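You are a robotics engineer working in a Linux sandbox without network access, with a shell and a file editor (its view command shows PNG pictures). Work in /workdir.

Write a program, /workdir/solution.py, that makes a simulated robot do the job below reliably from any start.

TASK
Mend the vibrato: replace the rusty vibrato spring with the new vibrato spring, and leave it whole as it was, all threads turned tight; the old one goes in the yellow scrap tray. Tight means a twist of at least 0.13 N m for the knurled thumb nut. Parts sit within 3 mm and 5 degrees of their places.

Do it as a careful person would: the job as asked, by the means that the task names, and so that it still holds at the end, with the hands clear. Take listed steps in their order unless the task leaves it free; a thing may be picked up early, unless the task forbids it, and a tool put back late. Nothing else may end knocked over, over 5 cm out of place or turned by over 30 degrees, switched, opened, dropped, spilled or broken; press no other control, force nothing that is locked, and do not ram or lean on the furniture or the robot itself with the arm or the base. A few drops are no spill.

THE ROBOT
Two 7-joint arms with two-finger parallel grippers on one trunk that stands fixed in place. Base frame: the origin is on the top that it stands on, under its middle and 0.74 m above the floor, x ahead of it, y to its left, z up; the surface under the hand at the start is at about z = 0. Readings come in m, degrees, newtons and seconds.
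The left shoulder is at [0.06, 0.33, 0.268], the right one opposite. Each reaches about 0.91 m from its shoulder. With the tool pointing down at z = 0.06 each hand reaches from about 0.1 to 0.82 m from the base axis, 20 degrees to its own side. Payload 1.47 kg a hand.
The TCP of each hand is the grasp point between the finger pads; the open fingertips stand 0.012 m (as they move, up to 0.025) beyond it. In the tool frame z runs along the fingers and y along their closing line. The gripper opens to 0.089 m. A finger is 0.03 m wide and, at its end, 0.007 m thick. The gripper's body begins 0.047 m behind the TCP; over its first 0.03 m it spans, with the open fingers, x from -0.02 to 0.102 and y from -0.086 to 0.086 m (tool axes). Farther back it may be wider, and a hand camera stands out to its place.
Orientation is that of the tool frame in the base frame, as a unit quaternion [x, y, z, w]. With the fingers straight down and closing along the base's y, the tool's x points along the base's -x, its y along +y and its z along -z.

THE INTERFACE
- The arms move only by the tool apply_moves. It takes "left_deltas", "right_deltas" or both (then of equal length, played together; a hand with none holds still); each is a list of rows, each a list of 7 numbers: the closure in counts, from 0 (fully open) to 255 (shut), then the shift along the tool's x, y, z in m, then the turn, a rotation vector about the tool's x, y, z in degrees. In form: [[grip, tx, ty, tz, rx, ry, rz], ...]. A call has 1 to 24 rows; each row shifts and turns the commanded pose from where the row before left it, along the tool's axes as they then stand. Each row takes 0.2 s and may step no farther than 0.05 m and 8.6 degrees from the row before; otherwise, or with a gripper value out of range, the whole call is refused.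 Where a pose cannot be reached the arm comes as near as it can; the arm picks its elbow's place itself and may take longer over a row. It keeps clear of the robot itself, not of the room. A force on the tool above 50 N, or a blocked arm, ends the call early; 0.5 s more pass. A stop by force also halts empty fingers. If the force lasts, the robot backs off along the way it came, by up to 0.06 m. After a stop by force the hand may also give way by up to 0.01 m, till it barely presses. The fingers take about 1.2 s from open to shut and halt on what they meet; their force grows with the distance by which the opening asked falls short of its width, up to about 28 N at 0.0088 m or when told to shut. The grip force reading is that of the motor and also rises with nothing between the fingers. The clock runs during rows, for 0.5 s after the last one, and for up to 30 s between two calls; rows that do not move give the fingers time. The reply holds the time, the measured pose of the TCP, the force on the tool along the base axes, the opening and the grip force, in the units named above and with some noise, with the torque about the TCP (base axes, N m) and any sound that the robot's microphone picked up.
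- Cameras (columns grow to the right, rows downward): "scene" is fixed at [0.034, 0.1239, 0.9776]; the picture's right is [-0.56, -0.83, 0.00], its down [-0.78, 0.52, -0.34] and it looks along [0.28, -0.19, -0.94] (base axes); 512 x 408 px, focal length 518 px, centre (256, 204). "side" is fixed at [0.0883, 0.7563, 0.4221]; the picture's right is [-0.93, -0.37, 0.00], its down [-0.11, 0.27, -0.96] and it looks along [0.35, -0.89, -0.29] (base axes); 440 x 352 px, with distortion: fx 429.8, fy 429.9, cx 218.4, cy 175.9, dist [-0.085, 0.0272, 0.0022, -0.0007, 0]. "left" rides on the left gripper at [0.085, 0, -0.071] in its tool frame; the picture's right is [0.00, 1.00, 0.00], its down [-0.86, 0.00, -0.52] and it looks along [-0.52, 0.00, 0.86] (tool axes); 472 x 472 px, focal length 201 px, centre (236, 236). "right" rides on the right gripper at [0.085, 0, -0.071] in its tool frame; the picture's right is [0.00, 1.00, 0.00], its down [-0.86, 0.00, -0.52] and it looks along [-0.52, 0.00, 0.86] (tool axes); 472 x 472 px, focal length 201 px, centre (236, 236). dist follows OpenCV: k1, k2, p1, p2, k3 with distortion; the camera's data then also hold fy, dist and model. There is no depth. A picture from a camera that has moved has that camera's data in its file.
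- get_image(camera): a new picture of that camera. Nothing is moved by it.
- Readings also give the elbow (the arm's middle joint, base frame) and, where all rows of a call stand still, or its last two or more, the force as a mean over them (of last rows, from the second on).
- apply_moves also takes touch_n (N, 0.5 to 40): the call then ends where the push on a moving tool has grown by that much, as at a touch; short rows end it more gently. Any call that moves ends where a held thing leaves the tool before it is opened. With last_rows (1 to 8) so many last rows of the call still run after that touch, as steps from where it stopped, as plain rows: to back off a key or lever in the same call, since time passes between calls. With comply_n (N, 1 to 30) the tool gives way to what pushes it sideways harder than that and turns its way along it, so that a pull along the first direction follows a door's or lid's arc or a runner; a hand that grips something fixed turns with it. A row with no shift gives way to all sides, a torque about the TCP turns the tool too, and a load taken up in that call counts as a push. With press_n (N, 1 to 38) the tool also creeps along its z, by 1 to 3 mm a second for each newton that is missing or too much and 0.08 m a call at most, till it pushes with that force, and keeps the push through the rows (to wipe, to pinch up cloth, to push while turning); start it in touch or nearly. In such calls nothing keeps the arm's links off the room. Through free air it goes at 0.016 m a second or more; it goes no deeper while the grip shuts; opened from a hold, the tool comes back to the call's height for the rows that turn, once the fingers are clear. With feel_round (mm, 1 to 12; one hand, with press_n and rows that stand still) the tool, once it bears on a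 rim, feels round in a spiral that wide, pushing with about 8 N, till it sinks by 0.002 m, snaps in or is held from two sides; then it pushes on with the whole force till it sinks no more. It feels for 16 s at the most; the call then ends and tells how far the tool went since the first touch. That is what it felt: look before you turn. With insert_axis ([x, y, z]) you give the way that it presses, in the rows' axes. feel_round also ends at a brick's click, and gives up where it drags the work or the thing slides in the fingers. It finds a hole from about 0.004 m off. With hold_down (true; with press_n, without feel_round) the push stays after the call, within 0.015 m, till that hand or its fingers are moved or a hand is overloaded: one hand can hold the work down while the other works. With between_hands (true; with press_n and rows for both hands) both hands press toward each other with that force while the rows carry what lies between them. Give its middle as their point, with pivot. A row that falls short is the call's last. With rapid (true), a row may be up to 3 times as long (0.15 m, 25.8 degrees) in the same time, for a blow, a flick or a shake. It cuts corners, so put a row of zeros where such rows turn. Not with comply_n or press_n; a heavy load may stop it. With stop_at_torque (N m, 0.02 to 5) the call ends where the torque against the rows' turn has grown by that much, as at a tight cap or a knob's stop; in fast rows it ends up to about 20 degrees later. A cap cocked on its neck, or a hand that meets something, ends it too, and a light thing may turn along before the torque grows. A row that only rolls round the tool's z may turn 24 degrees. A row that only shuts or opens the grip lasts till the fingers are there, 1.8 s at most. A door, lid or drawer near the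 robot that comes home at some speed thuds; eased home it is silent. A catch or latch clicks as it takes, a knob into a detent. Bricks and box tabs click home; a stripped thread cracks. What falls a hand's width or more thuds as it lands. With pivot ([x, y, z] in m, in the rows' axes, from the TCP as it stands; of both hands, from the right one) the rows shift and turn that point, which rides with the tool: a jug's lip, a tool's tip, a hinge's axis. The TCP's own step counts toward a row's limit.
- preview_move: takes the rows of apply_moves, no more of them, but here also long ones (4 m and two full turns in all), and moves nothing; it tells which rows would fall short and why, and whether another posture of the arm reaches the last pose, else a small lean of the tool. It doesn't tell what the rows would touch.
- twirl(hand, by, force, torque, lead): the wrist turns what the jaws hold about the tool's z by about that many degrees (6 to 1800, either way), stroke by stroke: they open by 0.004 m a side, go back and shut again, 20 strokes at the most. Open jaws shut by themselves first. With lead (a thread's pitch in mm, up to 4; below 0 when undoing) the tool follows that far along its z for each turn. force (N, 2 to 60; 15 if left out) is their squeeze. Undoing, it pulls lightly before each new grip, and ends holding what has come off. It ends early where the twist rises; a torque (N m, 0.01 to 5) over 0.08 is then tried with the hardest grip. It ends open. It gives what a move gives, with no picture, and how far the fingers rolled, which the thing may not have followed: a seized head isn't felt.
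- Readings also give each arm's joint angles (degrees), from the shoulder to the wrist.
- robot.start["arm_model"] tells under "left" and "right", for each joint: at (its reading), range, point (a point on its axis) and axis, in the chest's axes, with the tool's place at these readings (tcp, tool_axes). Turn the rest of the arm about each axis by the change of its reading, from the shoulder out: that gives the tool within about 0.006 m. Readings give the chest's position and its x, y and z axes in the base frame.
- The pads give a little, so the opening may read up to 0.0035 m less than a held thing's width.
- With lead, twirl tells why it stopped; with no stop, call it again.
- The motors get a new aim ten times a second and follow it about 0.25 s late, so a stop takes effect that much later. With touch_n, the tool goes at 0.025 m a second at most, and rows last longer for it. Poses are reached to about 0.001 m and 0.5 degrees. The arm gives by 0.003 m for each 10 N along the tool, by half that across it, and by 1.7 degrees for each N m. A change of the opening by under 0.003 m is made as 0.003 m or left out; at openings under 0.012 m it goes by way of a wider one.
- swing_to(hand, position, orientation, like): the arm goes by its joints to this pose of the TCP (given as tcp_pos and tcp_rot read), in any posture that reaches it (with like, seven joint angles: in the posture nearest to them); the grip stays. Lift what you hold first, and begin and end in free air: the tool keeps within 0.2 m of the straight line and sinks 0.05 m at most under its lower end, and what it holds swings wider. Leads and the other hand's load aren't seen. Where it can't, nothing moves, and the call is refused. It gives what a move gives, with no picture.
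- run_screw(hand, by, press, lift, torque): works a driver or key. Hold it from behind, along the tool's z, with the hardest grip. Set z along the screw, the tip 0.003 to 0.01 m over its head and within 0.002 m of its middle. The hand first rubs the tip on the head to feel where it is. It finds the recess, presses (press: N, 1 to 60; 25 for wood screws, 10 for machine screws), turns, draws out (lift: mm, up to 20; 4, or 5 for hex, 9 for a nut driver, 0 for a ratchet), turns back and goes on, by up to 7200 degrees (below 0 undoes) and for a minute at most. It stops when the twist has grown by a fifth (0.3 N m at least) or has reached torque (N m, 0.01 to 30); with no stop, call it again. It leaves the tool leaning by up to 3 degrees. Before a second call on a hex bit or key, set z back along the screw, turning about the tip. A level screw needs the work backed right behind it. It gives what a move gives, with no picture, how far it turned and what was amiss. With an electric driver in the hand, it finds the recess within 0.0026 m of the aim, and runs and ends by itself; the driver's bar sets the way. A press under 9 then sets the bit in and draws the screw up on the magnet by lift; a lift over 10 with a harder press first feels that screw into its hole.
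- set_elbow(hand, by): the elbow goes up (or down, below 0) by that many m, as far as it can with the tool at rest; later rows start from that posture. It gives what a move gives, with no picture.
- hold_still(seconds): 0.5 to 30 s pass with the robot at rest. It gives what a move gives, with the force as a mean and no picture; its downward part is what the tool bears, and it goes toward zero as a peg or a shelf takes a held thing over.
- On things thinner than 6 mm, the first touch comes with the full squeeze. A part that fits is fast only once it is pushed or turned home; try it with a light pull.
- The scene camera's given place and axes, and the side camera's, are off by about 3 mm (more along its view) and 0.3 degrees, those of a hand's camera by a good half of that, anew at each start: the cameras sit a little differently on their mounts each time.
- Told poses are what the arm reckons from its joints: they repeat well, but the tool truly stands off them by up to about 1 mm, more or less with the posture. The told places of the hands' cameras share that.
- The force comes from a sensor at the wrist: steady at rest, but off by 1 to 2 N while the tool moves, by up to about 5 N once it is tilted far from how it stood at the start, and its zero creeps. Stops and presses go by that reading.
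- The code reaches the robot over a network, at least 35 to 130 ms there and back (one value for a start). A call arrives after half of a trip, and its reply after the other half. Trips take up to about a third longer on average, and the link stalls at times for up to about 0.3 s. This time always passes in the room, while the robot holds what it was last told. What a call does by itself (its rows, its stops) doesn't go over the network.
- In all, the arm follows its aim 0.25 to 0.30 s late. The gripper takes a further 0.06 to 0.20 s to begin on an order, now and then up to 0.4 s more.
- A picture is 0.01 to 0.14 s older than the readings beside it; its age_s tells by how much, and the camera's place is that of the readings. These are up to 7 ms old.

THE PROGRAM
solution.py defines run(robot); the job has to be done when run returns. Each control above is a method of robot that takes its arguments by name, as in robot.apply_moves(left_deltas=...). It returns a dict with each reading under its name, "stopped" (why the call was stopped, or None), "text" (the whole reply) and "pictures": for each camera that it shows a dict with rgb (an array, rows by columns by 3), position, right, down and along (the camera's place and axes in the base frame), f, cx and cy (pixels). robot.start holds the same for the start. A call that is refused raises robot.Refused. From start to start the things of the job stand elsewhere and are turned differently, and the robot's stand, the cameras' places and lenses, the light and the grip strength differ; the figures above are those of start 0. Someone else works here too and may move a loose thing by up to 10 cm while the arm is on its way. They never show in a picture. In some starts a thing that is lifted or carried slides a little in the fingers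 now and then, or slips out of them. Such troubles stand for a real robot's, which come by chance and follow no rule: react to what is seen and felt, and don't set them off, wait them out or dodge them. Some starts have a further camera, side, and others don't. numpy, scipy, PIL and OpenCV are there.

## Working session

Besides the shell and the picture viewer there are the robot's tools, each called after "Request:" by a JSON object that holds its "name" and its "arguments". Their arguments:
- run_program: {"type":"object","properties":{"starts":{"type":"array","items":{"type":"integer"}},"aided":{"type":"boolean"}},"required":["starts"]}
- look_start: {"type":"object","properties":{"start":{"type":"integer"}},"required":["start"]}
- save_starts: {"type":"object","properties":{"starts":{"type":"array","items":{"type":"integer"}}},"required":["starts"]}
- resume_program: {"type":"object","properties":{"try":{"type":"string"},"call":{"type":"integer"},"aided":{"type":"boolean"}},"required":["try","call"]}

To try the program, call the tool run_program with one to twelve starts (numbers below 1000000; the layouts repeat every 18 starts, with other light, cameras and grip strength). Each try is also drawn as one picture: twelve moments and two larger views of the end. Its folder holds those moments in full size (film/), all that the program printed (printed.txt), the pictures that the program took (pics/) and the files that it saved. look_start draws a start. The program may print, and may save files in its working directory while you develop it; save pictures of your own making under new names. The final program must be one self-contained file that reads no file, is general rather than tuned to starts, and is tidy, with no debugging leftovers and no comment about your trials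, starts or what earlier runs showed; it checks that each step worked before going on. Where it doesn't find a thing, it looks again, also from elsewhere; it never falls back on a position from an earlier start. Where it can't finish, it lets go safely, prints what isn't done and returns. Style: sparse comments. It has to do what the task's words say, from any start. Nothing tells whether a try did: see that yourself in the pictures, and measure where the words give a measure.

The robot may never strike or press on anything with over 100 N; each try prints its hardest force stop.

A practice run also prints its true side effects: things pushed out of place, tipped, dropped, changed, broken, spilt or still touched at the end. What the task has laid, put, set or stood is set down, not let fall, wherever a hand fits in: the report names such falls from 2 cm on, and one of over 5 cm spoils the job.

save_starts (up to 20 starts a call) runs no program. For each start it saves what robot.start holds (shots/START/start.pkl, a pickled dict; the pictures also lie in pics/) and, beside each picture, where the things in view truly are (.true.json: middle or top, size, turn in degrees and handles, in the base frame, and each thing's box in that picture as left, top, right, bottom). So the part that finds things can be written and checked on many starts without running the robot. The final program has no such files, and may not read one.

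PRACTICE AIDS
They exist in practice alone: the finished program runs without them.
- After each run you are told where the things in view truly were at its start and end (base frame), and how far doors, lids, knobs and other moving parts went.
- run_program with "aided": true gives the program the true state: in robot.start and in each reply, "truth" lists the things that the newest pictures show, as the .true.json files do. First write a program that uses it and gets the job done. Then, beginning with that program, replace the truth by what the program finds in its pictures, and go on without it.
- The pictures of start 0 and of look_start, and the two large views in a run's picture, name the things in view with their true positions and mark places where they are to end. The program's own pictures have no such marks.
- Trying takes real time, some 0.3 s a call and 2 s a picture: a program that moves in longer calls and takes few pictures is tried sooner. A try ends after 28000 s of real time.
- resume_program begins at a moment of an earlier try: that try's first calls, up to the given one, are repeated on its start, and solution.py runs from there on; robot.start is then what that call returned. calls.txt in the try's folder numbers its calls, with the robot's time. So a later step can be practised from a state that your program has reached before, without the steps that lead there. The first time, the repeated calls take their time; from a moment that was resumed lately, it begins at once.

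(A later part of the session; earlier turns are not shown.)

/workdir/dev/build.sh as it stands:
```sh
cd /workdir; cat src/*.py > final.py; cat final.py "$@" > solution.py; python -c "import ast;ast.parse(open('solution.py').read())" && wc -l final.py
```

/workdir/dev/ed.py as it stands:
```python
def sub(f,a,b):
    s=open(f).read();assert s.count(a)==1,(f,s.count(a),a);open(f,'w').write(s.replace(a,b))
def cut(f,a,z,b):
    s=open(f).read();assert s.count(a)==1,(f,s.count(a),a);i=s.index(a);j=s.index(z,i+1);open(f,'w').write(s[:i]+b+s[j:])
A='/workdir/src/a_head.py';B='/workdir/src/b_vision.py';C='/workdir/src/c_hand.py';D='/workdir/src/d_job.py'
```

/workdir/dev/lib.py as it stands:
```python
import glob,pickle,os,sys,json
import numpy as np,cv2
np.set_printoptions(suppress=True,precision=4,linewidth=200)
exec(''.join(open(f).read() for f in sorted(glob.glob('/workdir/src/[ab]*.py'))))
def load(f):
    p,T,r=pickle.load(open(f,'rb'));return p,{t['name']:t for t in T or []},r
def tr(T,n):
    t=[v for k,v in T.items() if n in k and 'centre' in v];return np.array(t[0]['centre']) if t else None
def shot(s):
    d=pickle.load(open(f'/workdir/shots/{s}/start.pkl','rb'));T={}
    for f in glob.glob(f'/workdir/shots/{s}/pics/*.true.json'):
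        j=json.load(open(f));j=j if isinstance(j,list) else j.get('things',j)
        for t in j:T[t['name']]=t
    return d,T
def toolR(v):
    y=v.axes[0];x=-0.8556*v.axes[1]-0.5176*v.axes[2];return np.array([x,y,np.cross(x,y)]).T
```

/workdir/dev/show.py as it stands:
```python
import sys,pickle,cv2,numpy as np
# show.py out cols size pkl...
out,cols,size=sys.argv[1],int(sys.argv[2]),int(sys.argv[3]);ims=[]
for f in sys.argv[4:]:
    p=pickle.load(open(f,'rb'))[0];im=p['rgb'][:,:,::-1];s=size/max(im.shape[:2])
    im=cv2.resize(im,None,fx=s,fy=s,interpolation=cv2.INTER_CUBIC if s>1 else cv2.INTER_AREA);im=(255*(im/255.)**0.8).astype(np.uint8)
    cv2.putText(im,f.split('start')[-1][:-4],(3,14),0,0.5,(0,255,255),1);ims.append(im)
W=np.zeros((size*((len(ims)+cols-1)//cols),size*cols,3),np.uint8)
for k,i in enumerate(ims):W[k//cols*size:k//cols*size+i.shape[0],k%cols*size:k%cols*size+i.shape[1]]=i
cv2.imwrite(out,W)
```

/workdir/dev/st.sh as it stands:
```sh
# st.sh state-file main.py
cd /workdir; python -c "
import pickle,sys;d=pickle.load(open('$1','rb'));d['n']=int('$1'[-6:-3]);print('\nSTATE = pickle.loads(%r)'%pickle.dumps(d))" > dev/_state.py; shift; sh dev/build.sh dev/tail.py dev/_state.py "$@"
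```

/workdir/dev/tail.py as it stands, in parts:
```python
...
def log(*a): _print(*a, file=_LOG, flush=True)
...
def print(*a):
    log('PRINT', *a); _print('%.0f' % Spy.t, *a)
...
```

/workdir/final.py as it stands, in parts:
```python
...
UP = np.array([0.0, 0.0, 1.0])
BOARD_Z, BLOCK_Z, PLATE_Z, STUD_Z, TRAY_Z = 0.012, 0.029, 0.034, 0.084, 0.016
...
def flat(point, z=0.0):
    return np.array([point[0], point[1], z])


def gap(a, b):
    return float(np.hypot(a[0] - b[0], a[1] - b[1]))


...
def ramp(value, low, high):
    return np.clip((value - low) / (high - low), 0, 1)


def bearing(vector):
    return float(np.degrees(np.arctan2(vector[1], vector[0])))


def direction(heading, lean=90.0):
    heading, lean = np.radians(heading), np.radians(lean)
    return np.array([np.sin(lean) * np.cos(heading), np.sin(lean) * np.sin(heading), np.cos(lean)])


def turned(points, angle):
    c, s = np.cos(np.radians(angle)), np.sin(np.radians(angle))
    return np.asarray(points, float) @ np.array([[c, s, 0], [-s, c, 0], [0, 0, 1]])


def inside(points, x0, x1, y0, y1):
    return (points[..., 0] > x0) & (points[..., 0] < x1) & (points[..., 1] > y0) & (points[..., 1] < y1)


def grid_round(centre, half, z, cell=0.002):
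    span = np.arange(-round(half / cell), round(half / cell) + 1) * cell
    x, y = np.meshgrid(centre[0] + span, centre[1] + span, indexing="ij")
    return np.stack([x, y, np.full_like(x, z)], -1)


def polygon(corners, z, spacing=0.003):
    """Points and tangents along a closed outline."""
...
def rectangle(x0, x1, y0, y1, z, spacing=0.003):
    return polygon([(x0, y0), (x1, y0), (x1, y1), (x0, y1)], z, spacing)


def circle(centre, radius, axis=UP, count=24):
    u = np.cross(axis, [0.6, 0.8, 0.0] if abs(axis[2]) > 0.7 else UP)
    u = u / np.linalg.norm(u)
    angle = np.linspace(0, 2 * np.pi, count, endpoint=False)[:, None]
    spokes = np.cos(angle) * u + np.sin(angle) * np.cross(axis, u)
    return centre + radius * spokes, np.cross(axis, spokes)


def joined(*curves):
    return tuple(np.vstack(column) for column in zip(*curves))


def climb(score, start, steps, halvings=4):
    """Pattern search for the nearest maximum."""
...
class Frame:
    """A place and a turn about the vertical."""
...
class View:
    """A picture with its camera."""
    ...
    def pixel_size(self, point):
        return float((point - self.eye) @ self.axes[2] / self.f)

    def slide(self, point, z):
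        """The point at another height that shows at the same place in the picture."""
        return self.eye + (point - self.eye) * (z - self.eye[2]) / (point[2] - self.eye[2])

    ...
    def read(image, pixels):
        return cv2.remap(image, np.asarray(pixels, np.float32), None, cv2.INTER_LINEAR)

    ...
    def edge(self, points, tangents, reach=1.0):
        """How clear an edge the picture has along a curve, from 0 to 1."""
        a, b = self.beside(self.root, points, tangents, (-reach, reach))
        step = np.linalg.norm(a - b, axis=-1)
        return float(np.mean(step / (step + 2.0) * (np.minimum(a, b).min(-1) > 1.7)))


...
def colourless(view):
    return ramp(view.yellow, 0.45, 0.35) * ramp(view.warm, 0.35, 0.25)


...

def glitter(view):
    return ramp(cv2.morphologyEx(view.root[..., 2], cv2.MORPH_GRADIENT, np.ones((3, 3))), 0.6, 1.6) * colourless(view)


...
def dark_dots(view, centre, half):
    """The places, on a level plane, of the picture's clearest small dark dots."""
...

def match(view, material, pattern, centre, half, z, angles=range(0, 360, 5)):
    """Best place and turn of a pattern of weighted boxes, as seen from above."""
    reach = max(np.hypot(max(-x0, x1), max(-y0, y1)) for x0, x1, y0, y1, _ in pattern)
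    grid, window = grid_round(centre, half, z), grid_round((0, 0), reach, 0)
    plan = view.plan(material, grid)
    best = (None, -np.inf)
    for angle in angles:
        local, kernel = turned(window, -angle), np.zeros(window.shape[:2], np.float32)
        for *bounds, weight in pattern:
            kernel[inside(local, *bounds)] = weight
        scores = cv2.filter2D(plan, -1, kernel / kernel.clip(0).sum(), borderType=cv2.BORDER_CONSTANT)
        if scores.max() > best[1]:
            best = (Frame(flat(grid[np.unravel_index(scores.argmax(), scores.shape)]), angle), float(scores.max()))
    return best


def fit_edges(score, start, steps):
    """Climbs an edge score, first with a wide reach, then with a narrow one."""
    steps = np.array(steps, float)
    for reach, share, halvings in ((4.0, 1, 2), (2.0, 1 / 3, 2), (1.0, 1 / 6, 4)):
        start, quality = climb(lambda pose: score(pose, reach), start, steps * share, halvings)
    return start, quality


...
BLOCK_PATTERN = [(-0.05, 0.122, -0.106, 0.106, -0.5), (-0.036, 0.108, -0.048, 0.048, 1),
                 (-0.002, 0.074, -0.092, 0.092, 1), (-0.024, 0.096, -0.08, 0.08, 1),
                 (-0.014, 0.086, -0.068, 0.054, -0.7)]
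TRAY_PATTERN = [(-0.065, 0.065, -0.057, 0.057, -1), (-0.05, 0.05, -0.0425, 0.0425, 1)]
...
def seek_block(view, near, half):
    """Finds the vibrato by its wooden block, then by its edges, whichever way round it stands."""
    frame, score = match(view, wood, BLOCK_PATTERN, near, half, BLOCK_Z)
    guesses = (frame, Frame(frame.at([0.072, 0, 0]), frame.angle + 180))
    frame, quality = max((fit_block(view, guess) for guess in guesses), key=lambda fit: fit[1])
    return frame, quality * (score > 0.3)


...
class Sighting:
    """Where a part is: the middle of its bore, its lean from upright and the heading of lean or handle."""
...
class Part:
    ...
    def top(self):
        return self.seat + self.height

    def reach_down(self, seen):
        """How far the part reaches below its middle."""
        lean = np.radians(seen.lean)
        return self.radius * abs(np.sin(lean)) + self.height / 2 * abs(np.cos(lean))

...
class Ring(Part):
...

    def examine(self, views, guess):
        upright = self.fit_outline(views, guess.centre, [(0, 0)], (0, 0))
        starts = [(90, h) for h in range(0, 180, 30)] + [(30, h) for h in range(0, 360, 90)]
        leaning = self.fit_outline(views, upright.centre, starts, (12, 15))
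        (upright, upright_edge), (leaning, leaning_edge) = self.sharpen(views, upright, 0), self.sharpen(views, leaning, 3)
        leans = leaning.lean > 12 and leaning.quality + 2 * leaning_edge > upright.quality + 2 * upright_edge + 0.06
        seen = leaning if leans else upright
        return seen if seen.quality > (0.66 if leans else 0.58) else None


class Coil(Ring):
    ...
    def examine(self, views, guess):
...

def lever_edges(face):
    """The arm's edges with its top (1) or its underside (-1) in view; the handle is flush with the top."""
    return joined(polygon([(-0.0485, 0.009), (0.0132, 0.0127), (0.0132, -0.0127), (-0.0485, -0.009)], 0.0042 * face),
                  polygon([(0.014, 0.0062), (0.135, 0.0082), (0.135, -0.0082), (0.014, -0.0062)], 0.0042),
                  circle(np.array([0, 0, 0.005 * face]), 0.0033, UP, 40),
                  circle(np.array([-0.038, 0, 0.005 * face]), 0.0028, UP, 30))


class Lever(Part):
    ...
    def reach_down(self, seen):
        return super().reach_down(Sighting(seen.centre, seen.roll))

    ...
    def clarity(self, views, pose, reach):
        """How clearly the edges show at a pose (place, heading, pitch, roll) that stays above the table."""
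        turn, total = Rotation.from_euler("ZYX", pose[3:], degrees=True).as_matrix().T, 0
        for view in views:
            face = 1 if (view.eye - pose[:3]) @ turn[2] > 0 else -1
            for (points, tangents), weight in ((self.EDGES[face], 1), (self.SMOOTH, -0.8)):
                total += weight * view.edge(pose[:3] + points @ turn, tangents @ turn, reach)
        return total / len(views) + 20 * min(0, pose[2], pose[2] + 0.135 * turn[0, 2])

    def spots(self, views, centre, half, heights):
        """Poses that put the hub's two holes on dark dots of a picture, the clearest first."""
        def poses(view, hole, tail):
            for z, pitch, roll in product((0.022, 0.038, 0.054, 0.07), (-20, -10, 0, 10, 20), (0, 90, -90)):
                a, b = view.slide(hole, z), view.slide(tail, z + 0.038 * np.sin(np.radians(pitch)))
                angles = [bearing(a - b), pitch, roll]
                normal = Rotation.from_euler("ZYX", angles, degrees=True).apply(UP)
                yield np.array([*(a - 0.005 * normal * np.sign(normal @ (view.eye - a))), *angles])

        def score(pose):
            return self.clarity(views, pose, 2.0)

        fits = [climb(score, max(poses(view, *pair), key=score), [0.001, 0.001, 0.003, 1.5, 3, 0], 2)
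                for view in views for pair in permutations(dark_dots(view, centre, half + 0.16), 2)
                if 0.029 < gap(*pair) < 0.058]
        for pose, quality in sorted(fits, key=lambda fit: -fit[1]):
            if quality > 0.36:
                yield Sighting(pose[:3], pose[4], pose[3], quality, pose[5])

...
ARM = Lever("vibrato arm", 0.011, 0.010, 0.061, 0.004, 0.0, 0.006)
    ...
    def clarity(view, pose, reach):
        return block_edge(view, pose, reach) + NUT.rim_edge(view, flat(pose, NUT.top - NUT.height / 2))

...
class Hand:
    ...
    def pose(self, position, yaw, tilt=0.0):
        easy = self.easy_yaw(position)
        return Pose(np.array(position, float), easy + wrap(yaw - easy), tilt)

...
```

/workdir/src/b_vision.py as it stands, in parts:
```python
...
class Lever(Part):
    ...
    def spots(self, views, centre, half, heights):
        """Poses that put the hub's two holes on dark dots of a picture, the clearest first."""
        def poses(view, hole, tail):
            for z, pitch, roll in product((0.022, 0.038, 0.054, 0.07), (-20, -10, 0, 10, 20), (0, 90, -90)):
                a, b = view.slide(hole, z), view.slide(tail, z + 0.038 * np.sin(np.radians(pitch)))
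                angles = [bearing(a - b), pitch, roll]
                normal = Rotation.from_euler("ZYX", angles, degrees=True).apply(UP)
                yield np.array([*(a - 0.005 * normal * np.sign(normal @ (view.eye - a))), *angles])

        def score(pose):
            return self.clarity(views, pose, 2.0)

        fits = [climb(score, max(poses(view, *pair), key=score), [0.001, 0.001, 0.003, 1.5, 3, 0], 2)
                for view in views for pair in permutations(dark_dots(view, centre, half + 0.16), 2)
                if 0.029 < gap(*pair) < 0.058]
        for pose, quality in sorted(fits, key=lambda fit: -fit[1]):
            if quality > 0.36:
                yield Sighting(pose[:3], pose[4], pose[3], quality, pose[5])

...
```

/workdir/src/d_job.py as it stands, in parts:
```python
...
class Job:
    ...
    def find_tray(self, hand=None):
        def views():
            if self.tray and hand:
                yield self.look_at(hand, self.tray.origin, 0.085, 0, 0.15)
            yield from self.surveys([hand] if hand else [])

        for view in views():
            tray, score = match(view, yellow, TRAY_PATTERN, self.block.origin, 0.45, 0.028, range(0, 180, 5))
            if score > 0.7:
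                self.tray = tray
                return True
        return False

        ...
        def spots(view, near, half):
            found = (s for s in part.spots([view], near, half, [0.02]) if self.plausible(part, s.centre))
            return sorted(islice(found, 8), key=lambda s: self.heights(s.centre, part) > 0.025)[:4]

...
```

View /workdir/v.png

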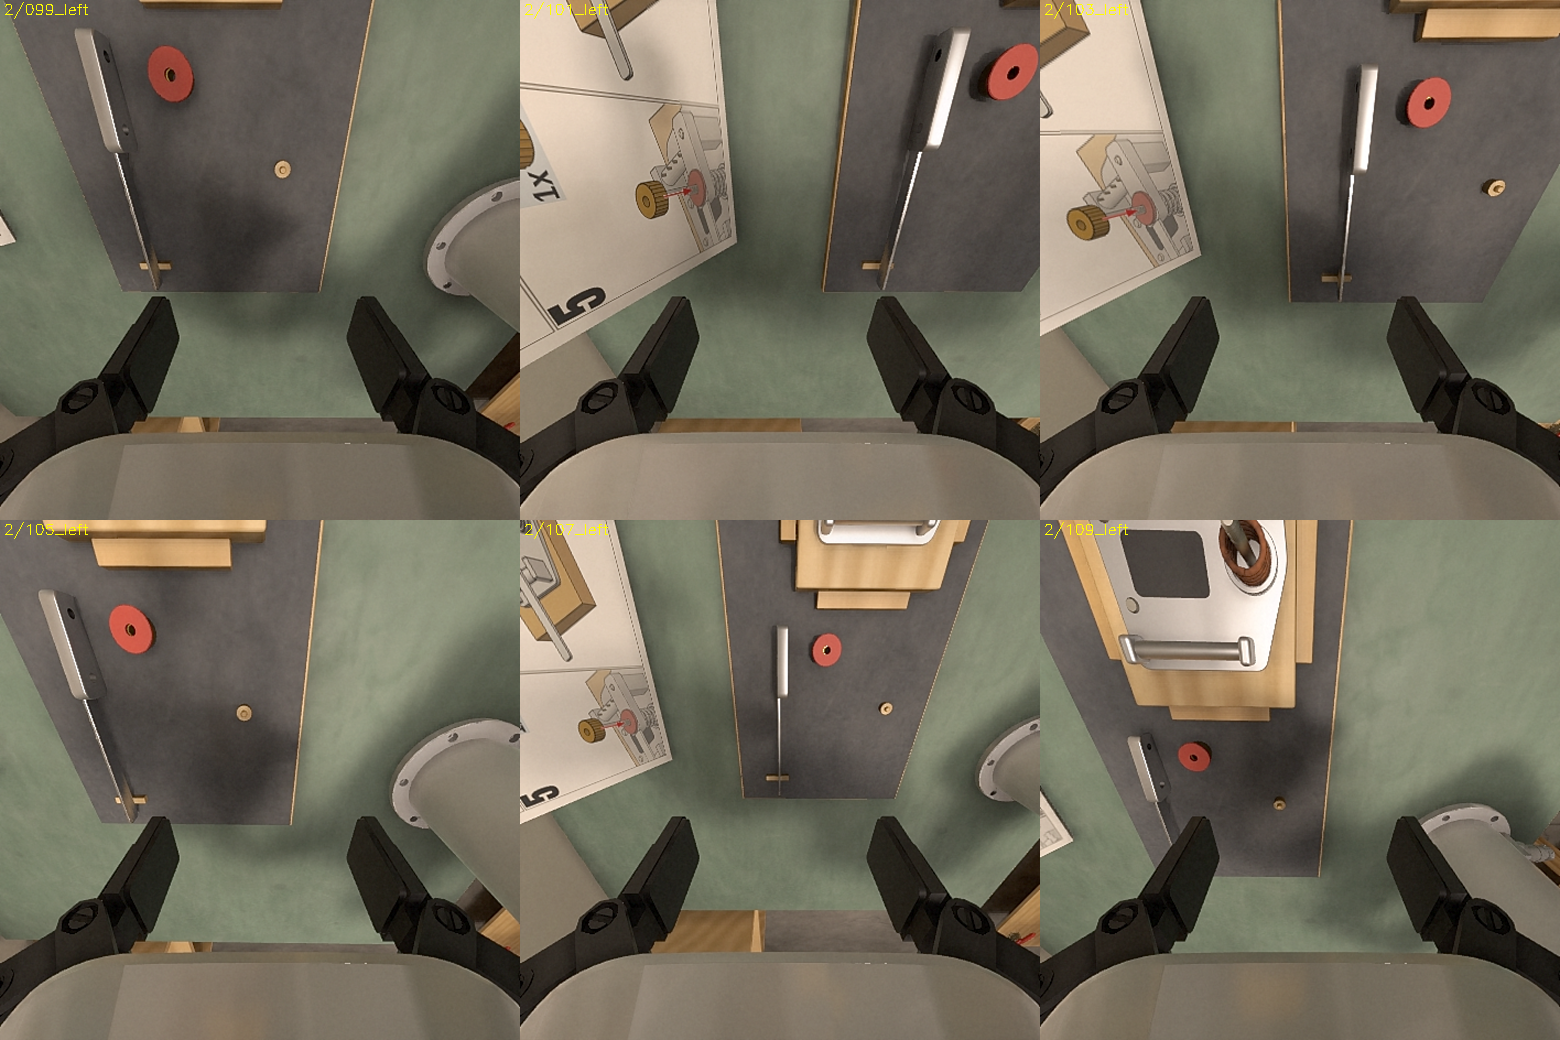

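```bash
cd /workdir && python - <<'E'
exec(open('dev/ed.py').read())
cut(B,"def match(view, material,","def fit_edges(",'''def matches(view, material, pattern, centre, half, z, angles=range(0, 360, 5)):
    """Places and turns of a pattern of weighted boxes, as seen from above, with their scores, the best first."""
    reach = max(np.hypot(max(-x0, x1), max(-y0, y1)) for x0, x1, y0, y1, _ in pattern)
    grid, window = grid_round(centre, half, z), grid_round((0, 0), reach, 0)
    plan, scores = view.plan(material, grid), []
    for angle in angles:
        local, kernel = turned(window, -angle), np.zeros(window.shape[:2], np.float32)
        for *bounds, weight in pattern:
            kernel[inside(local, *bounds)] = weight
        scores.append(cv2.filter2D(plan, -1, kernel / kernel.clip(0).sum(), borderType=cv2.BORDER_CONSTANT))
    turns, scores = np.argmax(scores, 0), np.max(scores, 0)
    while True:
        best = np.unravel_index(scores.argmax(), scores.shape)
        yield Frame(flat(grid[best]), angles[turns[best]]), float(scores[best])
        scores[np.linalg.norm(grid - grid[best], axis=-1) < 0.03] = -1


''')
sub(B,"match(view, wood, BLOCK_PATTERN, near, half, BLOCK_Z)","next(matches(view, wood, BLOCK_PATTERN, near, half, BLOCK_Z))")
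sub(D,"match(view, yellow, TRAY_PATTERN, self.block.origin, 0.45, 0.028, range(0, 180, 5))","next(matches(view, yellow, TRAY_PATTERN, self.block.origin, 0.45, 0.028, range(0, 180, 5)))")
sub(B,"def glitter(view):",'''def bright_bar(view):
    return ramp(cv2.morphologyEx(view.root[..., 2], cv2.MORPH_TOPHAT, np.ones((25, 25))), 0.5, 2.5) * colourless(view)


def glitter(view):''')
cut(B,"def lever_edges(face):","    def reach_down(self, seen):\n        return super()",'''def lever_face(face):
    """The arm's edges and smooth places with its top (1) or underside (-1) in view; the handle is flush with the top."""
    edges = joined(polygon([(-0.0485, 0.009), (0.0132, 0.0127), (0.0132, -0.0127), (-0.0485, -0.009)], 0.0042 * face),
                   polygon([(0.014, 0.0062), (0.135, 0.0082), (0.135, -0.0082), (0.014, -0.0062)], 0.0042),
                   circle(np.array([0, 0, 0.005 * face]), 0.0033, UP, 40),
                   circle(np.array([-0.038, 0, 0.005 * face]), 0.0028, UP, 30))
    lengths = (*np.arange(-0.03, -0.007, 0.003), *np.arange(0.019, 0.128, 0.003))
    return edges, joined(*[([x, y, 0.004], [0, 1, 0]) for y in (-0.004, 0, 0.004) for x in lengths])


def lever_side(side):
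    """The same with the arm on its edge and one of its sides in view."""
    points, tangents = joined(rectangle(-0.048, 0.013, -0.0045, 0.0045, 0, 0.0015), rectangle(0.014, 0.135, 0.003, 0.005, 0))
    points[:, 2] = side * np.interp(points[:, 0], [-0.0485, 0.0132, 0.014, 0.135], [0.0085, 0.0122, 0.0062, 0.0082])
    smooth = [([x, side * 0.01, z], [0, 0, 1]) for z in (-0.002, 0.002) for x in np.arange(-0.042, 0.01, 0.002)]
    smooth += [([x, side * 0.007, z], [1, 0, 0]) for z in (-0.008, 0.016) for x in np.arange(0.02, 0.1, 0.003)]
    return (points[:, [0, 2, 1]], tangents[:, [0, 2, 1]]), joined(*smooth)


class Lever(Part):
    """The vibrato arm; its frame has its origin in the stud's hole and its x along the handle."""
    FACES, SIDES = ({sign: model(sign) for sign in (1, -1)} for model in (lever_face, lever_side))
    ON_EDGE = [(-0.056, 0.05, -0.014, 0.014, -0.6), (0.014, 0.05, -0.006, 0.006, 0.2), (-0.048, 0.013, -0.005, 0.005, 1)]

''')
cut(B,"        for view in views:\n            face = 1 if","        return total / len(views)",'''        models, normal = (self.FACES, turn[2]) if abs(turn[1, 2]) < 0.85 else (self.SIDES, turn[1])
        for view in views:
            for (points, tangents), weight in zip(models[1 if (view.eye - pose[:3]) @ normal > 0 else -1], (1, -0.8)):
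                total += weight * view.edge(pose[:3] + points @ turn, tangents @ turn, reach)
''')
cut(B,'''        """Poses that put the hub's two holes''',"        for pose, quality in sorted(fits",'''        """Poses that put the hub's holes on dark dots of a picture, or its side on a bright bar, the clearest first."""
        def lying(view, hole, tail):
            for z, pitch in product((0.022, 0.038, 0.054, 0.07), (-20, -10, 0, 10, 20)):
                a, b = view.slide(hole, z), view.slide(tail, z + 0.038 * np.sin(np.radians(pitch)))
                yield np.array([*(a - 0.005 * UP), bearing(a - b), pitch, 0])

        def on_edge(view, bar):
            for z, turn, pitch, roll in product((0.024, 0.036, 0.05), (-3, 0, 3), (-5, 3, 11), (90, -90)):
                yield np.array([*(view.slide(flat(bar.origin, 0.036), z) - 0.011 * UP), bar.angle + turn, pitch, roll])

        def score(pose):
            return self.clarity(views, pose, 2.0)

        groups = [lying(view, *pair) for view in views for pair in permutations(dark_dots(view, centre, half + 0.16), 2)
                  if 0.029 < gap(*pair) < 0.058]
        groups += [on_edge(view, bar) for view in views
                   for bar, _ in islice(matches(view, bright_bar, self.ON_EDGE, centre, half + 0.16, 0.036), 5)]
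        fits = [climb(score, max(group, key=score), [0.001, 0.001, 0.003, 1.5, 3, 0], 2) for group in groups]
''')
E
cat > dev/t15.py <<'E'
exec(open('/workdir/dev/lib.py').read())
import time
d='runs/027_start2/'
L=lambda n:View(load(d+n+'.pkl')[0])
c=np.array([0.3888,0.234,0.026])
for names in (['099_left','101_left'],['099_left','103_left'],['101_left','103_left'],['101_left','105_left'],['107_left'],['109_left'],['119_scene'],['121_left'],['123_left']):
    V=[L(n) for n in names];t0=time.time()
    S=list(ARM.spots(V,c+[0.01,0.02,0],0.035 if len(V)>1 else 0.2,None))
    print(names,round(time.time()-t0,1),[(((s.centre-c)*1e3).round().tolist(),round(s.heading),round(s.roll),round(s.quality,2)) for s in S[:3]])
    if len(V)>1:
        for s in S[:2]:
            r=ARM.examine(V,s);print('    ',r and (((r.centre-c)*1e3).round(1),round(r.heading,1),round(r.lean,1),round(r.roll),round(r.quality,3)))
E
python dev/t15.py; cat dev/t13.py
```

```text
['099_left', '101_left'] 5.3 [([-3.0, -1.0, -1.0], 92, 90, 0.58), ([-3.0, -1.0, -1.0], 92, 90, 0.58), ([-1.0, 15.0, 1.0], 86, -90, 0.42)]
     (array([-1.8, -2.2, -0.7]), np.float64(91.0), np.float64(-0.8), 85, 0.605)
     (array([-1.8, -2.2, -0.7]), np.float64(91.0), np.float64(-0.8), 85, 0.605)
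['099_left', '103_left'] 4.1 [([-2.0, -1.0, -1.0], 90, 90, 0.59), ([-2.0, -1.0, -1.0], 90, 90, 0.59), ([-2.0, 12.0, -1.0], 91, 90, 0.48)]
     (array([-2. , -0.8, -1.2]), np.float64(90.4), np.float64(0.0), 89, 0.586)
     (array([-2. , -0.8, -1.2]), np.float64(90.4), np.float64(0.0), 89, 0.586)
['101_left', '103_left'] 6.0 [([-3.0, -2.0, -1.0], 88, 90, 0.64), ([-3.0, -2.0, -1.0], 88, 90, 0.63), ([-1.0, 15.0, -1.0], 88, -90, 0.43)]
     (array([-2.1, -1.3, -2.9]), np.float64(89.0), np.float64(-3.2), 83, 0.581)
     (array([-2.1, -1.5, -2.7]), np.float64(88.9), np.float64(-3.3), 84, 0.583)
['101_left', '105_left'] 5.5 [([-3.0, -2.0, -1.0], 92, 90, 0.56), ([-3.0, -2.0, -1.0], 91, 90, 0.55), ([-2.0, 25.0, 2.0], 90, 90, 0.41)]
     (array([-2.4, -2. , -0.7]), np.float64(90.9), np.float64(-0.9), 88, 0.602)
     (array([-4.1, -1.9,  0.1]), np.float64(90.8), np.float64(-1.1), 102, 0.582)
['107_left'] 1.3 [([-2.0, -1.0, -21.0], 90, 90, 0.67), ([159.0, 347.0, 8.0], 66, 90, 0.48), ([-3.0, -37.0, -12.0], 270, 90, 0.46)]
['109_left'] 1.3 [([7.0, 1.0, -13.0], 89, 90, 0.44), ([6.0, -31.0, -13.0], 266, 90, 0.36)]
['119_scene'] 1.2 [([5.0, 2.0, -13.0], 90, 90, 0.62), ([5.0, -32.0, -13.0], 268, -90, 0.46), ([8.0, 30.0, -13.0], 90, -90, 0.44)]
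['121_left'] 1.3 [([6.0, 3.0, -13.0], 91, -90, 0.54), ([54.0, 355.0, -16.0], 247, -90, 0.54), ([48.0, 342.0, 7.0], 65, 90, 0.52)]
['123_left'] 1.6 [([238.0, -26.0, -9.0], 196, -90, 0.53), ([-230.0, 368.0, -13.0], 254, 90, 0.36)]
exec(open('/workdir/dev/lib.py').read())
import time
def hole(t):
    a=np.radians(t['tilt']);return np.array(t['centre'])+0.043*np.cos(a)*direction(t['yaw'])+0.043*np.sin(a)*UP
def fmt(s,h,t): return s and '%s p%.0f h%.0f r%.0f q%.2f'%(((s.centre-h)*1e3).round().astype(int),s.lean,wrap(s.heading-t['yaw']-180),getattr(s,'roll',0),s.quality)
for f in sys.argv[1:]:
    V=[];t=None
    for g in f.split(','):
        g=g if '/' in g else os.path.dirname(f.split(',')[0])+'/'+g
        p,T,r=load(g if g.endswith('pkl') else g+'.pkl');V.append(View(p));t=T.get('vibrato arm') or t
    if not t or t['centre'][2]>0.06: continue
    h=hole(t);t0=time.time()
    S=list(ARM.spots(V,h+[0.02,0.02,0],0.45 if 'scene' in f else 0.2 if len(V)==1 else 0.035,None))
    print(f[5:],t['tilt'],len(S),[fmt(s,h,t) for s in S[:3]],round(time.time()-t0,1), '=>',[fmt(ARM.examine(V,s),h,t) for s in S[:2]] if len(V)>1 else '')
```

```bash
cd /workdir && cat > dev/t16.py <<'E'
exec(open('/workdir/dev/lib.py').read())
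import re,time
from multiprocessing import Pool
cv2.setNumThreads(1)
jobs=[]
for d in sorted(sum((glob.glob(a) for a in sys.argv[1:]),[])):
    L=open(d+'/log.txt').read()
    for lead,seg in re.findall(r'> inspect \w+ vibrato arm S\(\[(.*?)\](.*?)< inspect ',L,re.S):
        P=re.findall(r'pic (\w+)',seg)
        if len(P)>1: jobs.append((d,P[:2],np.array(lead.split(),float)))
def f(j):
    d,P,lead=j
    V=[View(load(d+'/'+n+'.pkl')[0]) for n in P];t=load(d+'/'+P[-1]+'.pkl')[1].get('vibrato arm')
    h=t and np.array(t['centre'])+0.043*direction(t['yaw'])
    out=[]
    for s in islice(ARM.spots(V,lead,0.035,None),5):
        r=ARM.examine(V,s)
        if r: out.append('%s%s%.2f/%.2f'%('E' if 55<abs(r.roll)<125 else 'F','+' if t and gap(r.centre,h)<0.006 else '-',s.quality,r.quality))
    return '%s %s %s %s'%(d[5:],P[0],t and t['tilt'],' '.join(out))
with Pool(os.cpu_count()) as p:
    for l in p.imap(f,jobs): print(l)
E
nproc; time python dev/t16.py 'runs/025*' 'runs/026*' 'runs/027*' 'runs/021_start4[14]'
```

```text
2
021_start41 068_left 178 F+0.69/0.65 F+0.68/0.65
021_start41 150_left 178 F+0.69/0.66 F+0.69/0.66
021_start44 122_left 0 F+0.72/0.72 F+0.71/0.72
025_start41 068_left 178 F+0.64/0.63 F+0.63/0.63
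025_start41 096_left 0 F+0.66/0.63 F+0.66/0.63 F+0.66/0.63
025_start41 106_left 0 F+0.69/0.65 F+0.69/0.65
025_start41 124_left 168 F+0.58/0.57 F+0.57/0.57 F+0.38/0.57
025_start41 141_left 178 F+0.63/0.64 F+0.62/0.64 F+0.45/0.64
025_start41 169_left 0 F+0.66/0.62 F+0.65/0.62
025_start41 187_left 5 F+0.39/0.56 F+0.37/0.56
025_start41 204_left 0 F+0.65/0.62 F+0.65/0.62
025_start41 222_left 0 F+0.66/0.63 F+0.66/0.63
025_start41 240_left 14 
025_start41 257_left 0 F+0.66/0.62 F+0.65/0.62
025_start41 275_left 15 F+0.45/0.55
025_start41 292_left 0 F+0.66/0.63 F+0.65/0.63 F+0.41/0.63
025_start41 310_left 16 
025_start41 327_left 0 F+0.66/0.62 F+0.65/0.62
025_start41 345_left 6 
025_start41 354_left 6 F+0.39/0.56
025_start41 365_right 6 
025_start41 377_left 6 F+0.41/0.56
026_start2 070_left 0 F+0.68/0.69 F+0.48/0.46
026_start2 089_left 6 
026_start2 100_left 6 
026_start2 117_left 0 F+0.69/0.69 F+0.69/0.69
026_start2 136_left 9 
026_start2 153_left 0 F+0.69/0.68 F+0.68/0.68
026_start2 174_left 0 F+0.69/0.68 F+0.69/0.68
026_start2 195_left 8 F+0.46/0.67
026_start2 212_left 0 F+0.69/0.69 F+0.69/0.69 F+0.40/0.46
026_start2 231_left 6 
026_start2 245_left 21 
026_start2 262_left 0 F+0.70/0.71 F+0.70/0.71
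027_start2 070_left 0 F+0.69/0.70 F+0.48/0.70
027_start2 099_left 90 E+0.59/0.60 E+0.59/0.60 E+0.41/0.60 E+0.37/0.55
027_start2 109_left 90 E+0.50/0.51 E+0.44/0.51
027_start2 123_left 90 
027_start2 138_left 90 E+0.53/0.51 E+0.53/0.51
027_start2 152_left 90 
027_start2 164_left 90 E+0.53/0.55 E+0.49/0.56
027_start2 172_left 90 
027_start2 198_right 90 E+0.50/0.53
027_start2 207_right 90 E+0.46/0.45 E+0.46/0.45
027_start2 219_left 90 
027_start2 238_left 90 
027_start2 250_left 90 E+0.58/0.62 E+0.58/0.62 E+0.41/0.59
027_start2 258_left 90 
real	2m25.657s
user	4m46.790s
sys	0m0.886s
```

```bash
cd /workdir && sed -i 's/            if quality > 0.36:/            if quality > 0.28:/' src/b_vision.py && cat > dev/t17.py <<'E'
exec(open('/workdir/dev/lib.py').read())
import re,time
from multiprocessing import Pool
cv2.setNumThreads(1)
jobs=[]
for d in sorted(sum((glob.glob(a) for a in sys.argv[1:]),[])):
    L=open(d+'/log.txt').read()
    for m in re.finditer(r'> inspect \w+ vibrato arm S\(\[(.*?)\](.*?)< inspect ',L,re.S):
        P=re.findall(r'pic (\w+)',m[2]);B=re.findall(r'pic (\w+)',L[:m.start()])[-1:]
        t=load(d+'/'+P[-1]+'.pkl')[1].get('vibrato arm')
        if len(P)>1 and t and 0<t['tilt']<80: jobs+=[(d,P[:2],np.array(m[1].split(),float))]+[(d,B,np.array(m[1].split(),float))]*len(B)
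def f(j):
    d,P,lead=j
    V=[View(load(d+'/'+n+'.pkl')[0]) for n in P];t=load(d+'/'+P[-1]+'.pkl')[1].get('vibrato arm')
    h=t and np.array(t['centre'])+0.043*direction(t['yaw'])
    out=[]
    for s in islice(ARM.spots(V,lead,0.035 if len(V)>1 else 0.2,None),6):
        r=ARM.examine(V,s) if len(V)>1 else None
        out.append('%s%s%.2f%s'%('E' if 55<abs(s.roll)<125 else 'F','+' if t and gap((r or s).centre,h)<0.012 else '-',s.quality,'/%.2f'%r.quality if r else ''))
    return '%s %s %s %s'%(d[5:],P,t and t['tilt'],' '.join(out))
with Pool(os.cpu_count()) as p:
    for l in p.imap(f,jobs): print(l)
E
time python dev/t17.py 'runs/025*' 'runs/026*'
```

```text
025_start41 ['187_left', '189_left'] 5 F+0.39 F+0.39/0.56 F+0.37/0.56 F+0.32 F-0.30
025_start41 ['185_left'] 5 E-0.53 E-0.43 F-0.32 E-0.30 F-0.30 F-0.29
025_start41 ['240_left', '242_left'] 14 F-0.36 F+0.35 F-0.35 F+0.33 E-0.32 F+0.31
025_start41 ['238_left'] 14 F+0.56 E-0.35 F-0.34 F-0.34 F-0.32 F-0.31
025_start41 ['275_left', '277_left'] 15 F+0.45/0.55 F+0.37 F+0.36 F+0.31/0.55 F-0.31 F-0.31
025_start41 ['273_left'] 15 F+0.56 F+0.56 F+0.55 E-0.55 F-0.36 F-0.36
025_start41 ['310_left', '312_left'] 16 F+0.42 F+0.38 F+0.38 F+0.33 F-0.31 F+0.31
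025_start41 ['308_left'] 16 F+0.52 E-0.45 E-0.43 E-0.43 F-0.36 F-0.35
025_start41 ['345_left', '347_left'] 6 F+0.37 F+0.35 E-0.31 F+0.30
025_start41 ['343_left'] 6 E-0.44 E-0.39 F-0.36 F-0.36 F-0.35 F-0.35
025_start41 ['354_left', '356_left'] 6 F+0.40 F+0.39/0.56 F+0.38 F+0.32 F-0.30 F-0.29
025_start41 ['347_left'] 6 F+0.53 F-0.36 E-0.36 F-0.36 F-0.35 F-0.34
025_start41 ['365_right', '367_right'] 6 F+0.39 F+0.37 E-0.31 F-0.30 F-0.29 F-0.29
025_start41 ['356_left'] 6 E-0.63 F+0.63 E-0.58 E-0.42 E-0.41 F-0.37
025_start41 ['377_left', '379_left'] 6 F+0.41/0.56 F+0.41 F+0.34 F+0.34 F-0.31 F-0.31
025_start41 ['367_right'] 6 F+0.56 F-0.36 F-0.32 F-0.32 F-0.32 F-0.30
026_start2 ['089_left', '091_left'] 6 F+0.42 F+0.42 F+0.39 F-0.31 F-0.31 F-0.29
026_start2 ['087_left'] 6 F+0.52 E-0.44 E-0.41 F-0.38 F-0.38 F-0.37
026_start2 ['100_left', '102_left'] 6 F+0.40 F+0.38 F-0.32 F-0.32 F-0.30 F-0.30
026_start2 ['093_left'] 6 F+0.57 E-0.42 F-0.36 F-0.35 F-0.35 F-0.34
026_start2 ['136_left', '138_left'] 9 F+0.44 F+0.40 F+0.37 F+0.31 F-0.30 F+0.30
026_start2 ['134_left'] 9 F+0.59 F+0.59 E-0.47 E-0.45 F-0.37 F-0.37
026_start2 ['195_left', '197_left'] 8 F+0.46/0.67 F+0.39 F+0.37 F-0.36 F-0.36 F-0.36
026_start2 ['193_left'] 8 F+0.69 E-0.40 F-0.38 E-0.36 F-0.34 F+0.33
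026_start2 ['231_left', '233_left'] 6 F+0.42 F+0.39 F-0.34 E-0.32 E-0.30 F-0.30
026_start2 ['229_left'] 6 E-0.53 F-0.48 E-0.48 F-0.44 F-0.43 F-0.38
026_start2 ['245_left', '247_left'] 21 E-0.34 F+0.32 F+0.29 F-0.29
026_start2 ['243_left'] 21 F+0.58 F-0.39 F-0.38 F-0.37 F-0.37 F-0.37
real	1m7.311s
user	2m12.495s
sys	0m1.179s
```

```bash
cd /workdir && python - <<'E'
exec(open('dev/ed.py').read())
cut(B,"            for z, pitch in product((0.022","        def on_edge(view, bar)",'''            for z, pitch in product(np.arange(0.008, 0.09, 0.004), range(-30, 31, 5)):
                a, b = view.slide(hole, z), view.slide(tail, z + 0.038 * np.sin(np.radians(pitch)))
                if abs(np.linalg.norm(a - b) - 0.038) < max(0.0008, 0.7 * view.pixel_size(a)):
                    yield np.array([*(a - 0.005 * UP), bearing(a - b), pitch, 0])

''')
cut(B,"        groups = [lying(view, *pair)","    def examine(self, views, guess):\n        def score(pose, reach)",'''        groups = [list(lying(view, *pair)) for view in views
                  for pair in permutations(dark_dots(view, centre, half + 0.16), 2) if 0.029 < gap(*pair) < 0.058]
        groups += [list(on_edge(view, bar)) for view in views
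                   for bar, _ in islice(matches(view, bright_bar, self.ON_EDGE, centre, half + 0.16, 0.036), 5)]
        starts = sorted((max((score(pose), *pose) for pose in group) for group in groups if group), reverse=True)
        fits = [climb(score, start[1:], [0.001, 0.001, 0.003, 1.5, 3, 0], 2) for start in starts[:24]]
        for pose, quality in sorted(fits, key=lambda fit: abs(fit[0][5]) / 900 - fit[1]):
            if quality > 0.38:
                yield Sighting(pose[:3], pose[4], pose[3], quality, pose[5])

''')
E
time python dev/t17.py 'runs/025*' 'runs/026*'; python dev/show.py v.png 3 400 runs/025_start41/{185_left,343_left}.pkl runs/026_start2/229_left.pkl
```

```text
025_start41 ['187_left', '189_left'] 5 F+0.60/0.56 F+0.43
025_start41 ['185_left'] 5 E-0.53 E-0.43
025_start41 ['240_left', '242_left'] 14 F+0.61/0.58 F+0.41
025_start41 ['238_left'] 14 F+0.56
025_start41 ['275_left', '277_left'] 15 F+0.41/0.55 F+0.40/0.55
025_start41 ['273_left'] 15 F+0.56 E-0.55
025_start41 ['310_left', '312_left'] 16 F+0.57/0.55
025_start41 ['308_left'] 16 F+0.52 E-0.45 E-0.43 E-0.43
025_start41 ['345_left', '347_left'] 6 
025_start41 ['343_left'] 6 E-0.44 E-0.39
025_start41 ['354_left', '356_left'] 6 F+0.58/0.56 F+0.39
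025_start41 ['347_left'] 6 F+0.56
025_start41 ['365_right', '367_right'] 6 F+0.54/0.52 F+0.41
025_start41 ['356_left'] 6 F+0.64 E-0.63 E-0.58 E-0.42 E-0.41
025_start41 ['377_left', '379_left'] 6 F+0.45 F+0.40
025_start41 ['367_right'] 6 F-0.57
026_start2 ['089_left', '091_left'] 6 F+0.59/0.60 F+0.41
026_start2 ['087_left'] 6 F+0.52 E-0.44 E-0.41
026_start2 ['100_left', '102_left'] 6 F+0.47 F+0.43
026_start2 ['093_left'] 6 F+0.61 E-0.42
026_start2 ['136_left', '138_left'] 9 F+0.48/0.60 F+0.43/0.60
026_start2 ['134_left'] 9 F+0.59 E-0.47 E-0.45
026_start2 ['195_left', '197_left'] 8 F+0.68/0.67 F+0.67/0.67
026_start2 ['193_left'] 8 F+0.70 F-0.38 E-0.40
026_start2 ['231_left', '233_left'] 6 F+0.46/0.63 F+0.42
026_start2 ['229_left'] 6 F-0.44 E-0.53
026_start2 ['245_left', '247_left'] 21 F+0.58/0.58 F+0.57/0.58
026_start2 ['243_left'] 21 F+0.59
real	0m30.773s
user	0m59.645s
sys	0m0.976s
```

View /workdir/v.png

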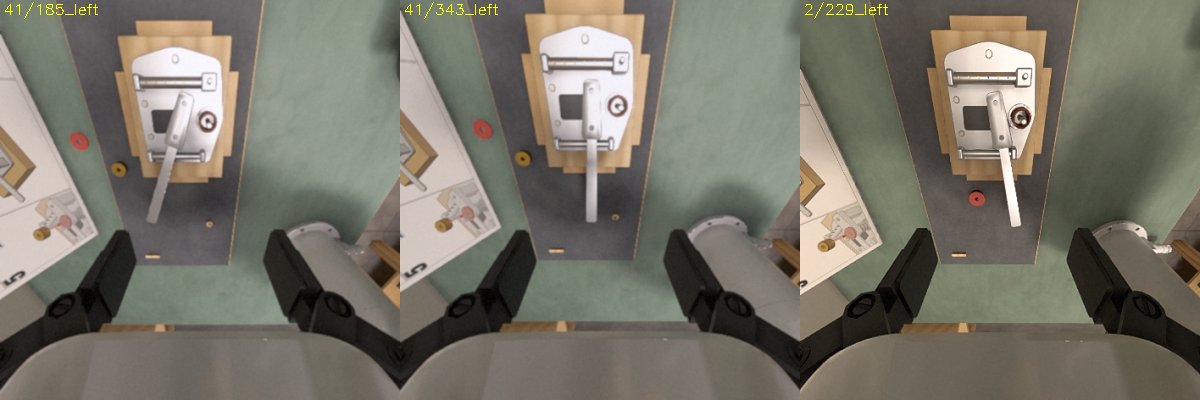

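```bash
cd /workdir && cat > dev/t18.py <<'E'
exec(open('/workdir/dev/lib.py').read())
import time
for d,names,c in (('runs/026_start2/',['100_left','102_left'],[0.3103,0.1,0.0454]),('runs/025_start41/',['377_left','379_left'],[0.3116,0.1032,0.0451]),('runs/025_start41/',['345_left','347_left'],[0.3116,0.1032,0.0451])):
    V=[View(load(d+n+'.pkl')[0]) for n in names];c=np.array(c)
    print(names,'true',[round(ARM.clarity(V,np.array([*c,89.6,-6,0]),r),2) for r in (4,2,1)])
    for v in V:
        D=dark_dots(v,c,0.195)
        for h in (c+[0,0,0.005],c+[0,-0.038,0.001]):
            e=[gap(v.slide(p,h[2]),h) for p in D];print('  dot rank',np.argmin(e),round(min(e)*1e3,1))
    for s in list(ARM.spots(V,c,0.035,None))[:3]:
        r=ARM.examine(V,s);print('    ',*[q and (((q.centre-c)*1e3).round(1),round(q.heading),round(q.lean),round(q.roll),round(q.quality,2)) for q in (s,r)])
E
python dev/t18.py
```

```text
['100_left', '102_left'] true [0.57, 0.62, 0.6]
  dot rank 2 1.1
  dot rank 0 2.2
  dot rank 2 1.6
  dot rank 0 0.8
     (array([0. , 0.6, 0.6]), 90, -6, 0, 0.61) (array([0. , 0.1, 0. ]), 90, -6, -1, 0.6)
     (array([ -6.3,  -1.3, -10.4]), 100, 10, 0, 0.44) None
['377_left', '379_left'] true [0.54, 0.59, 0.55]
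  dot rank 2 1.4
  dot rank 0 0.5
  dot rank 2 1.7
  dot rank 0 0.5
     (array([-0.3, -0.1, -0.6]), 89, -6, 0, 0.58) (array([ 0.4, -0. , -0.2]), 89, -6, -4, 0.56)
['345_left', '347_left'] true [0.41, 0.46, 0.42]
  dot rank 1 1.7
  dot rank 0 1.1
  dot rank 2 0.8
  dot rank 0 0.1
     (array([0.1, 0.5, 0.9]), 89, -5, 0, 0.44) (array([ 0. ,  0.5, -0.4]), 89, -6, 0, 0.45)
```

```bash
cd /workdir && sed -i 's/< max(0.0008, 0.7 \* view.pixel_size(a)):/< 0.002:/' src/b_vision.py && time python dev/t17.py 'runs/025*' 'runs/026*' && python dev/t15.py
```

```text
025_start41 ['187_left', '189_left'] 5 F+0.60/0.56 F+0.60/0.56
025_start41 ['185_left'] 5 E-0.53 E-0.43
025_start41 ['240_left', '242_left'] 14 F+0.61/0.58 F+0.61/0.58
025_start41 ['238_left'] 14 F+0.56
025_start41 ['275_left', '277_left'] 15 F+0.59/0.55 F+0.41/0.55
025_start41 ['273_left'] 15 F+0.56 F+0.53 E-0.55
025_start41 ['310_left', '312_left'] 16 F+0.57/0.55
025_start41 ['308_left'] 16 F+0.52 E-0.45 E-0.43 E-0.43
025_start41 ['345_left', '347_left'] 6 F+0.45/0.45 F+0.45/0.45
025_start41 ['343_left'] 6 E-0.44 E-0.39
025_start41 ['354_left', '356_left'] 6 F+0.58/0.56 F+0.56/0.56
025_start41 ['347_left'] 6 F+0.56
025_start41 ['365_right', '367_right'] 6 F+0.52/0.52 F+0.42/0.52
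025_start41 ['356_left'] 6 F+0.64 E-0.63 E-0.58 E-0.42 E-0.41
025_start41 ['377_left', '379_left'] 6 F+0.57/0.56 F+0.45
025_start41 ['367_right'] 6 F+0.56
026_start2 ['089_left', '091_left'] 6 F+0.59/0.60 F+0.45
026_start2 ['087_left'] 6 F+0.52 E-0.44 E-0.41
026_start2 ['100_left', '102_left'] 6 F+0.47 F+0.44
026_start2 ['093_left'] 6 F+0.62 E-0.42
026_start2 ['136_left', '138_left'] 9 F+0.63/0.60 F+0.48/0.60
026_start2 ['134_left'] 9 F+0.59 E-0.47 E-0.45
026_start2 ['195_left', '197_left'] 8 F+0.68/0.67 F+0.67/0.67
026_start2 ['193_left'] 8 F+0.70 F-0.38 E-0.40
026_start2 ['231_left', '233_left'] 6 F+0.63/0.63 F+0.46/0.63
026_start2 ['229_left'] 6 F-0.45 E-0.53 F-0.39
026_start2 ['245_left', '247_left'] 21 F+0.57/0.58
026_start2 ['243_left'] 21 F+0.59 F-0.40
['099_left', '101_left'] 3.7 [([-3.0, -1.0, -1.0], 92, 90, 0.58), ([-3.0, -1.0, -1.0], 92, 90, 0.58), ([-1.0, 15.0, 1.0], 86, -90, 0.42)]
     (array([-1.8, -2.2, -0.7]), np.float64(91.0), np.float64(-0.8), 85, 0.605)
     (array([-1.8, -2.2, -0.7]), np.float64(91.0), np.float64(-0.8), 85, 0.605)
['099_left', '103_left'] 2.8 [([-2.0, -1.0, -1.0], 90, 90, 0.59), ([-2.0, -1.0, -1.0], 90, 90, 0.59), ([-2.0, 12.0, -1.0], 91, 90, 0.48)]
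     (array([-2. , -0.8, -1.2]), np.float64(90.4), np.float64(0.0), 89, 0.586)
     (array([-2. , -0.8, -1.2]), np.float64(90.4), np.float64(0.0), 89, 0.586)
['101_left', '103_left'] 4.2 [([-3.0, -2.0, -1.0], 88, 90, 0.64), ([-3.0, -2.0, -1.0], 88, 90, 0.63), ([-1.0, 15.0, -1.0], 88, -90, 0.43)]
     (array([-2.1, -1.3, -2.9]), np.float64(89.0), np.float64(-3.2), 83, 0.581)
     (array([-2.1, -1.5, -2.7]), np.float64(88.9), np.float64(-3.3), 84, 0.583)
['101_left', '105_left'] 3.6 [([-3.0, -2.0, -1.0], 92, 90, 0.56), ([-3.0, -2.0, -1.0], 91, 90, 0.55), ([-2.0, 25.0, 2.0], 90, 90, 0.41)]
     (array([-2.4, -2. , -0.7]), np.float64(90.9), np.float64(-0.9), 88, 0.602)
     (array([-4.1, -1.9,  0.1]), np.float64(90.8), np.float64(-1.1), 102, 0.582)
['107_left'] 1.1 [([-2.0, -1.0, -21.0], 90, 90, 0.67), ([159.0, 347.0, 8.0], 66, 90, 0.48), ([-3.0, -37.0, -12.0], 270, 90, 0.46)]
['109_left'] 1.0 [([7.0, 1.0, -13.0], 89, 90, 0.44)]
['119_scene'] 1.0 [([5.0, 2.0, -13.0], 90, 90, 0.62), ([264.0, -172.0, 1.0], 105, 0, 0.41), ([5.0, -32.0, -13.0], 268, -90, 0.46)]
['121_left'] 1.1 [([6.0, 3.0, -13.0], 91, -90, 0.54), ([54.0, 355.0, -16.0], 247, -90, 0.54), ([48.0, 342.0, 7.0], 65, 90, 0.52)]
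['123_left'] 1.2 [([238.0, -26.0, -9.0], 196, -90, 0.53)]
real	0m43.356s
user	1m24.543s
sys	0m0.947s
```

```bash
cd /workdir && sh dev/st.sh runs/016_start2/state_068.st dev/m1.py
```

```text
1310 final.py
```

Request:
{"name": "resume_program", "arguments": {"try": "016_start2", "call": 68, "aided": true}}

```text
start 2: the program ran to its end; ended at 528 s after 130 calls; force stops 0; side effects: vb arm is still touched; picture: runs/028_start2/film.png
truly, at the start (base frame, m): new vibrato spring middle [0.296, -0.081, 0.025], turned -116.0 degrees; vibrato arm middle [0.282, 0.123, 0.066], turned -90.0 degrees; fibre washer middle [0.282, 0.08, 0.072], turned -90.0 degrees; knurled thumb nut middle [0.282, 0.08, 0.079], turned -90.0 degrees; rusty vibrato spring middle [0.282, 0.08, 0.048], turned -90.0 degrees; scrap tray top [0.303, -0.155, 0.016], turned -90.0 degrees; vibrato leaflet middle [0.623, 0.118, 0.133], turned -91.0 degrees; yellow scrap tray middle [0.303, -0.155, 0.024], turned -90.0 degrees; vibrato tailpiece middle [0.318, 0.08, 0.048], turned -90.0 degrees; grey work board middle [0.333, 0.09, 0.012], turned -90.0 degrees
truly, at the end (base frame, m): new vibrato spring middle [0.296, -0.081, 0.025], turned -116.0 degrees; vibrato arm middle [0.38, 0.28, 0.111], turned -93.0 degrees; fibre washer middle [0.346, 0.205, 0.025], turned -89.0 degrees; knurled thumb nut middle [0.345, 0.205, 0.018], turned 60.0 degrees; rusty vibrato spring middle [0.281, 0.08, 0.049], turned -90.0 degrees; scrap tray top [0.303, -0.155, 0.016], turned -90.0 degrees; grey work board middle [0.333, 0.09, 0.012], turned -90.0 degrees; vibrato tailpiece middle [0.317, 0.08, 0.048], turned -90.0 degrees; vibrato leaflet middle [0.623, 0.118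, 0.133], turned -91.0 degrees; polishing cloth middle [0.196, -0.48, 0.018], its own corners [[0.13, -0.416, 0.001], [0.102, -0.496, 0.023], [0.252, -0.476, 0.001], [0.221, -0.374, 0.001]], 25% lying open; yellow scrap tray middle [0.303, -0.155, 0.024], turned -90.0 degrees; folded red t-shirt middle [0.172, -0.742, 0.029], turned -89.0 degrees; folded red t-shirt middle [0.179, -0.739, 0.009], turned -91.0 degrees
303 0 got 68 78 (-90.0, 0)
310 [0.3306 0.0082 0.3301] 160.0
319 width 0.0101
397 1 got 95 127 (-93.0, 0)
405 [0.3308 0.0074 0.3292] 160.0
412 width 0.0101
528 2 got 144 198 (-93.0, 0)
```

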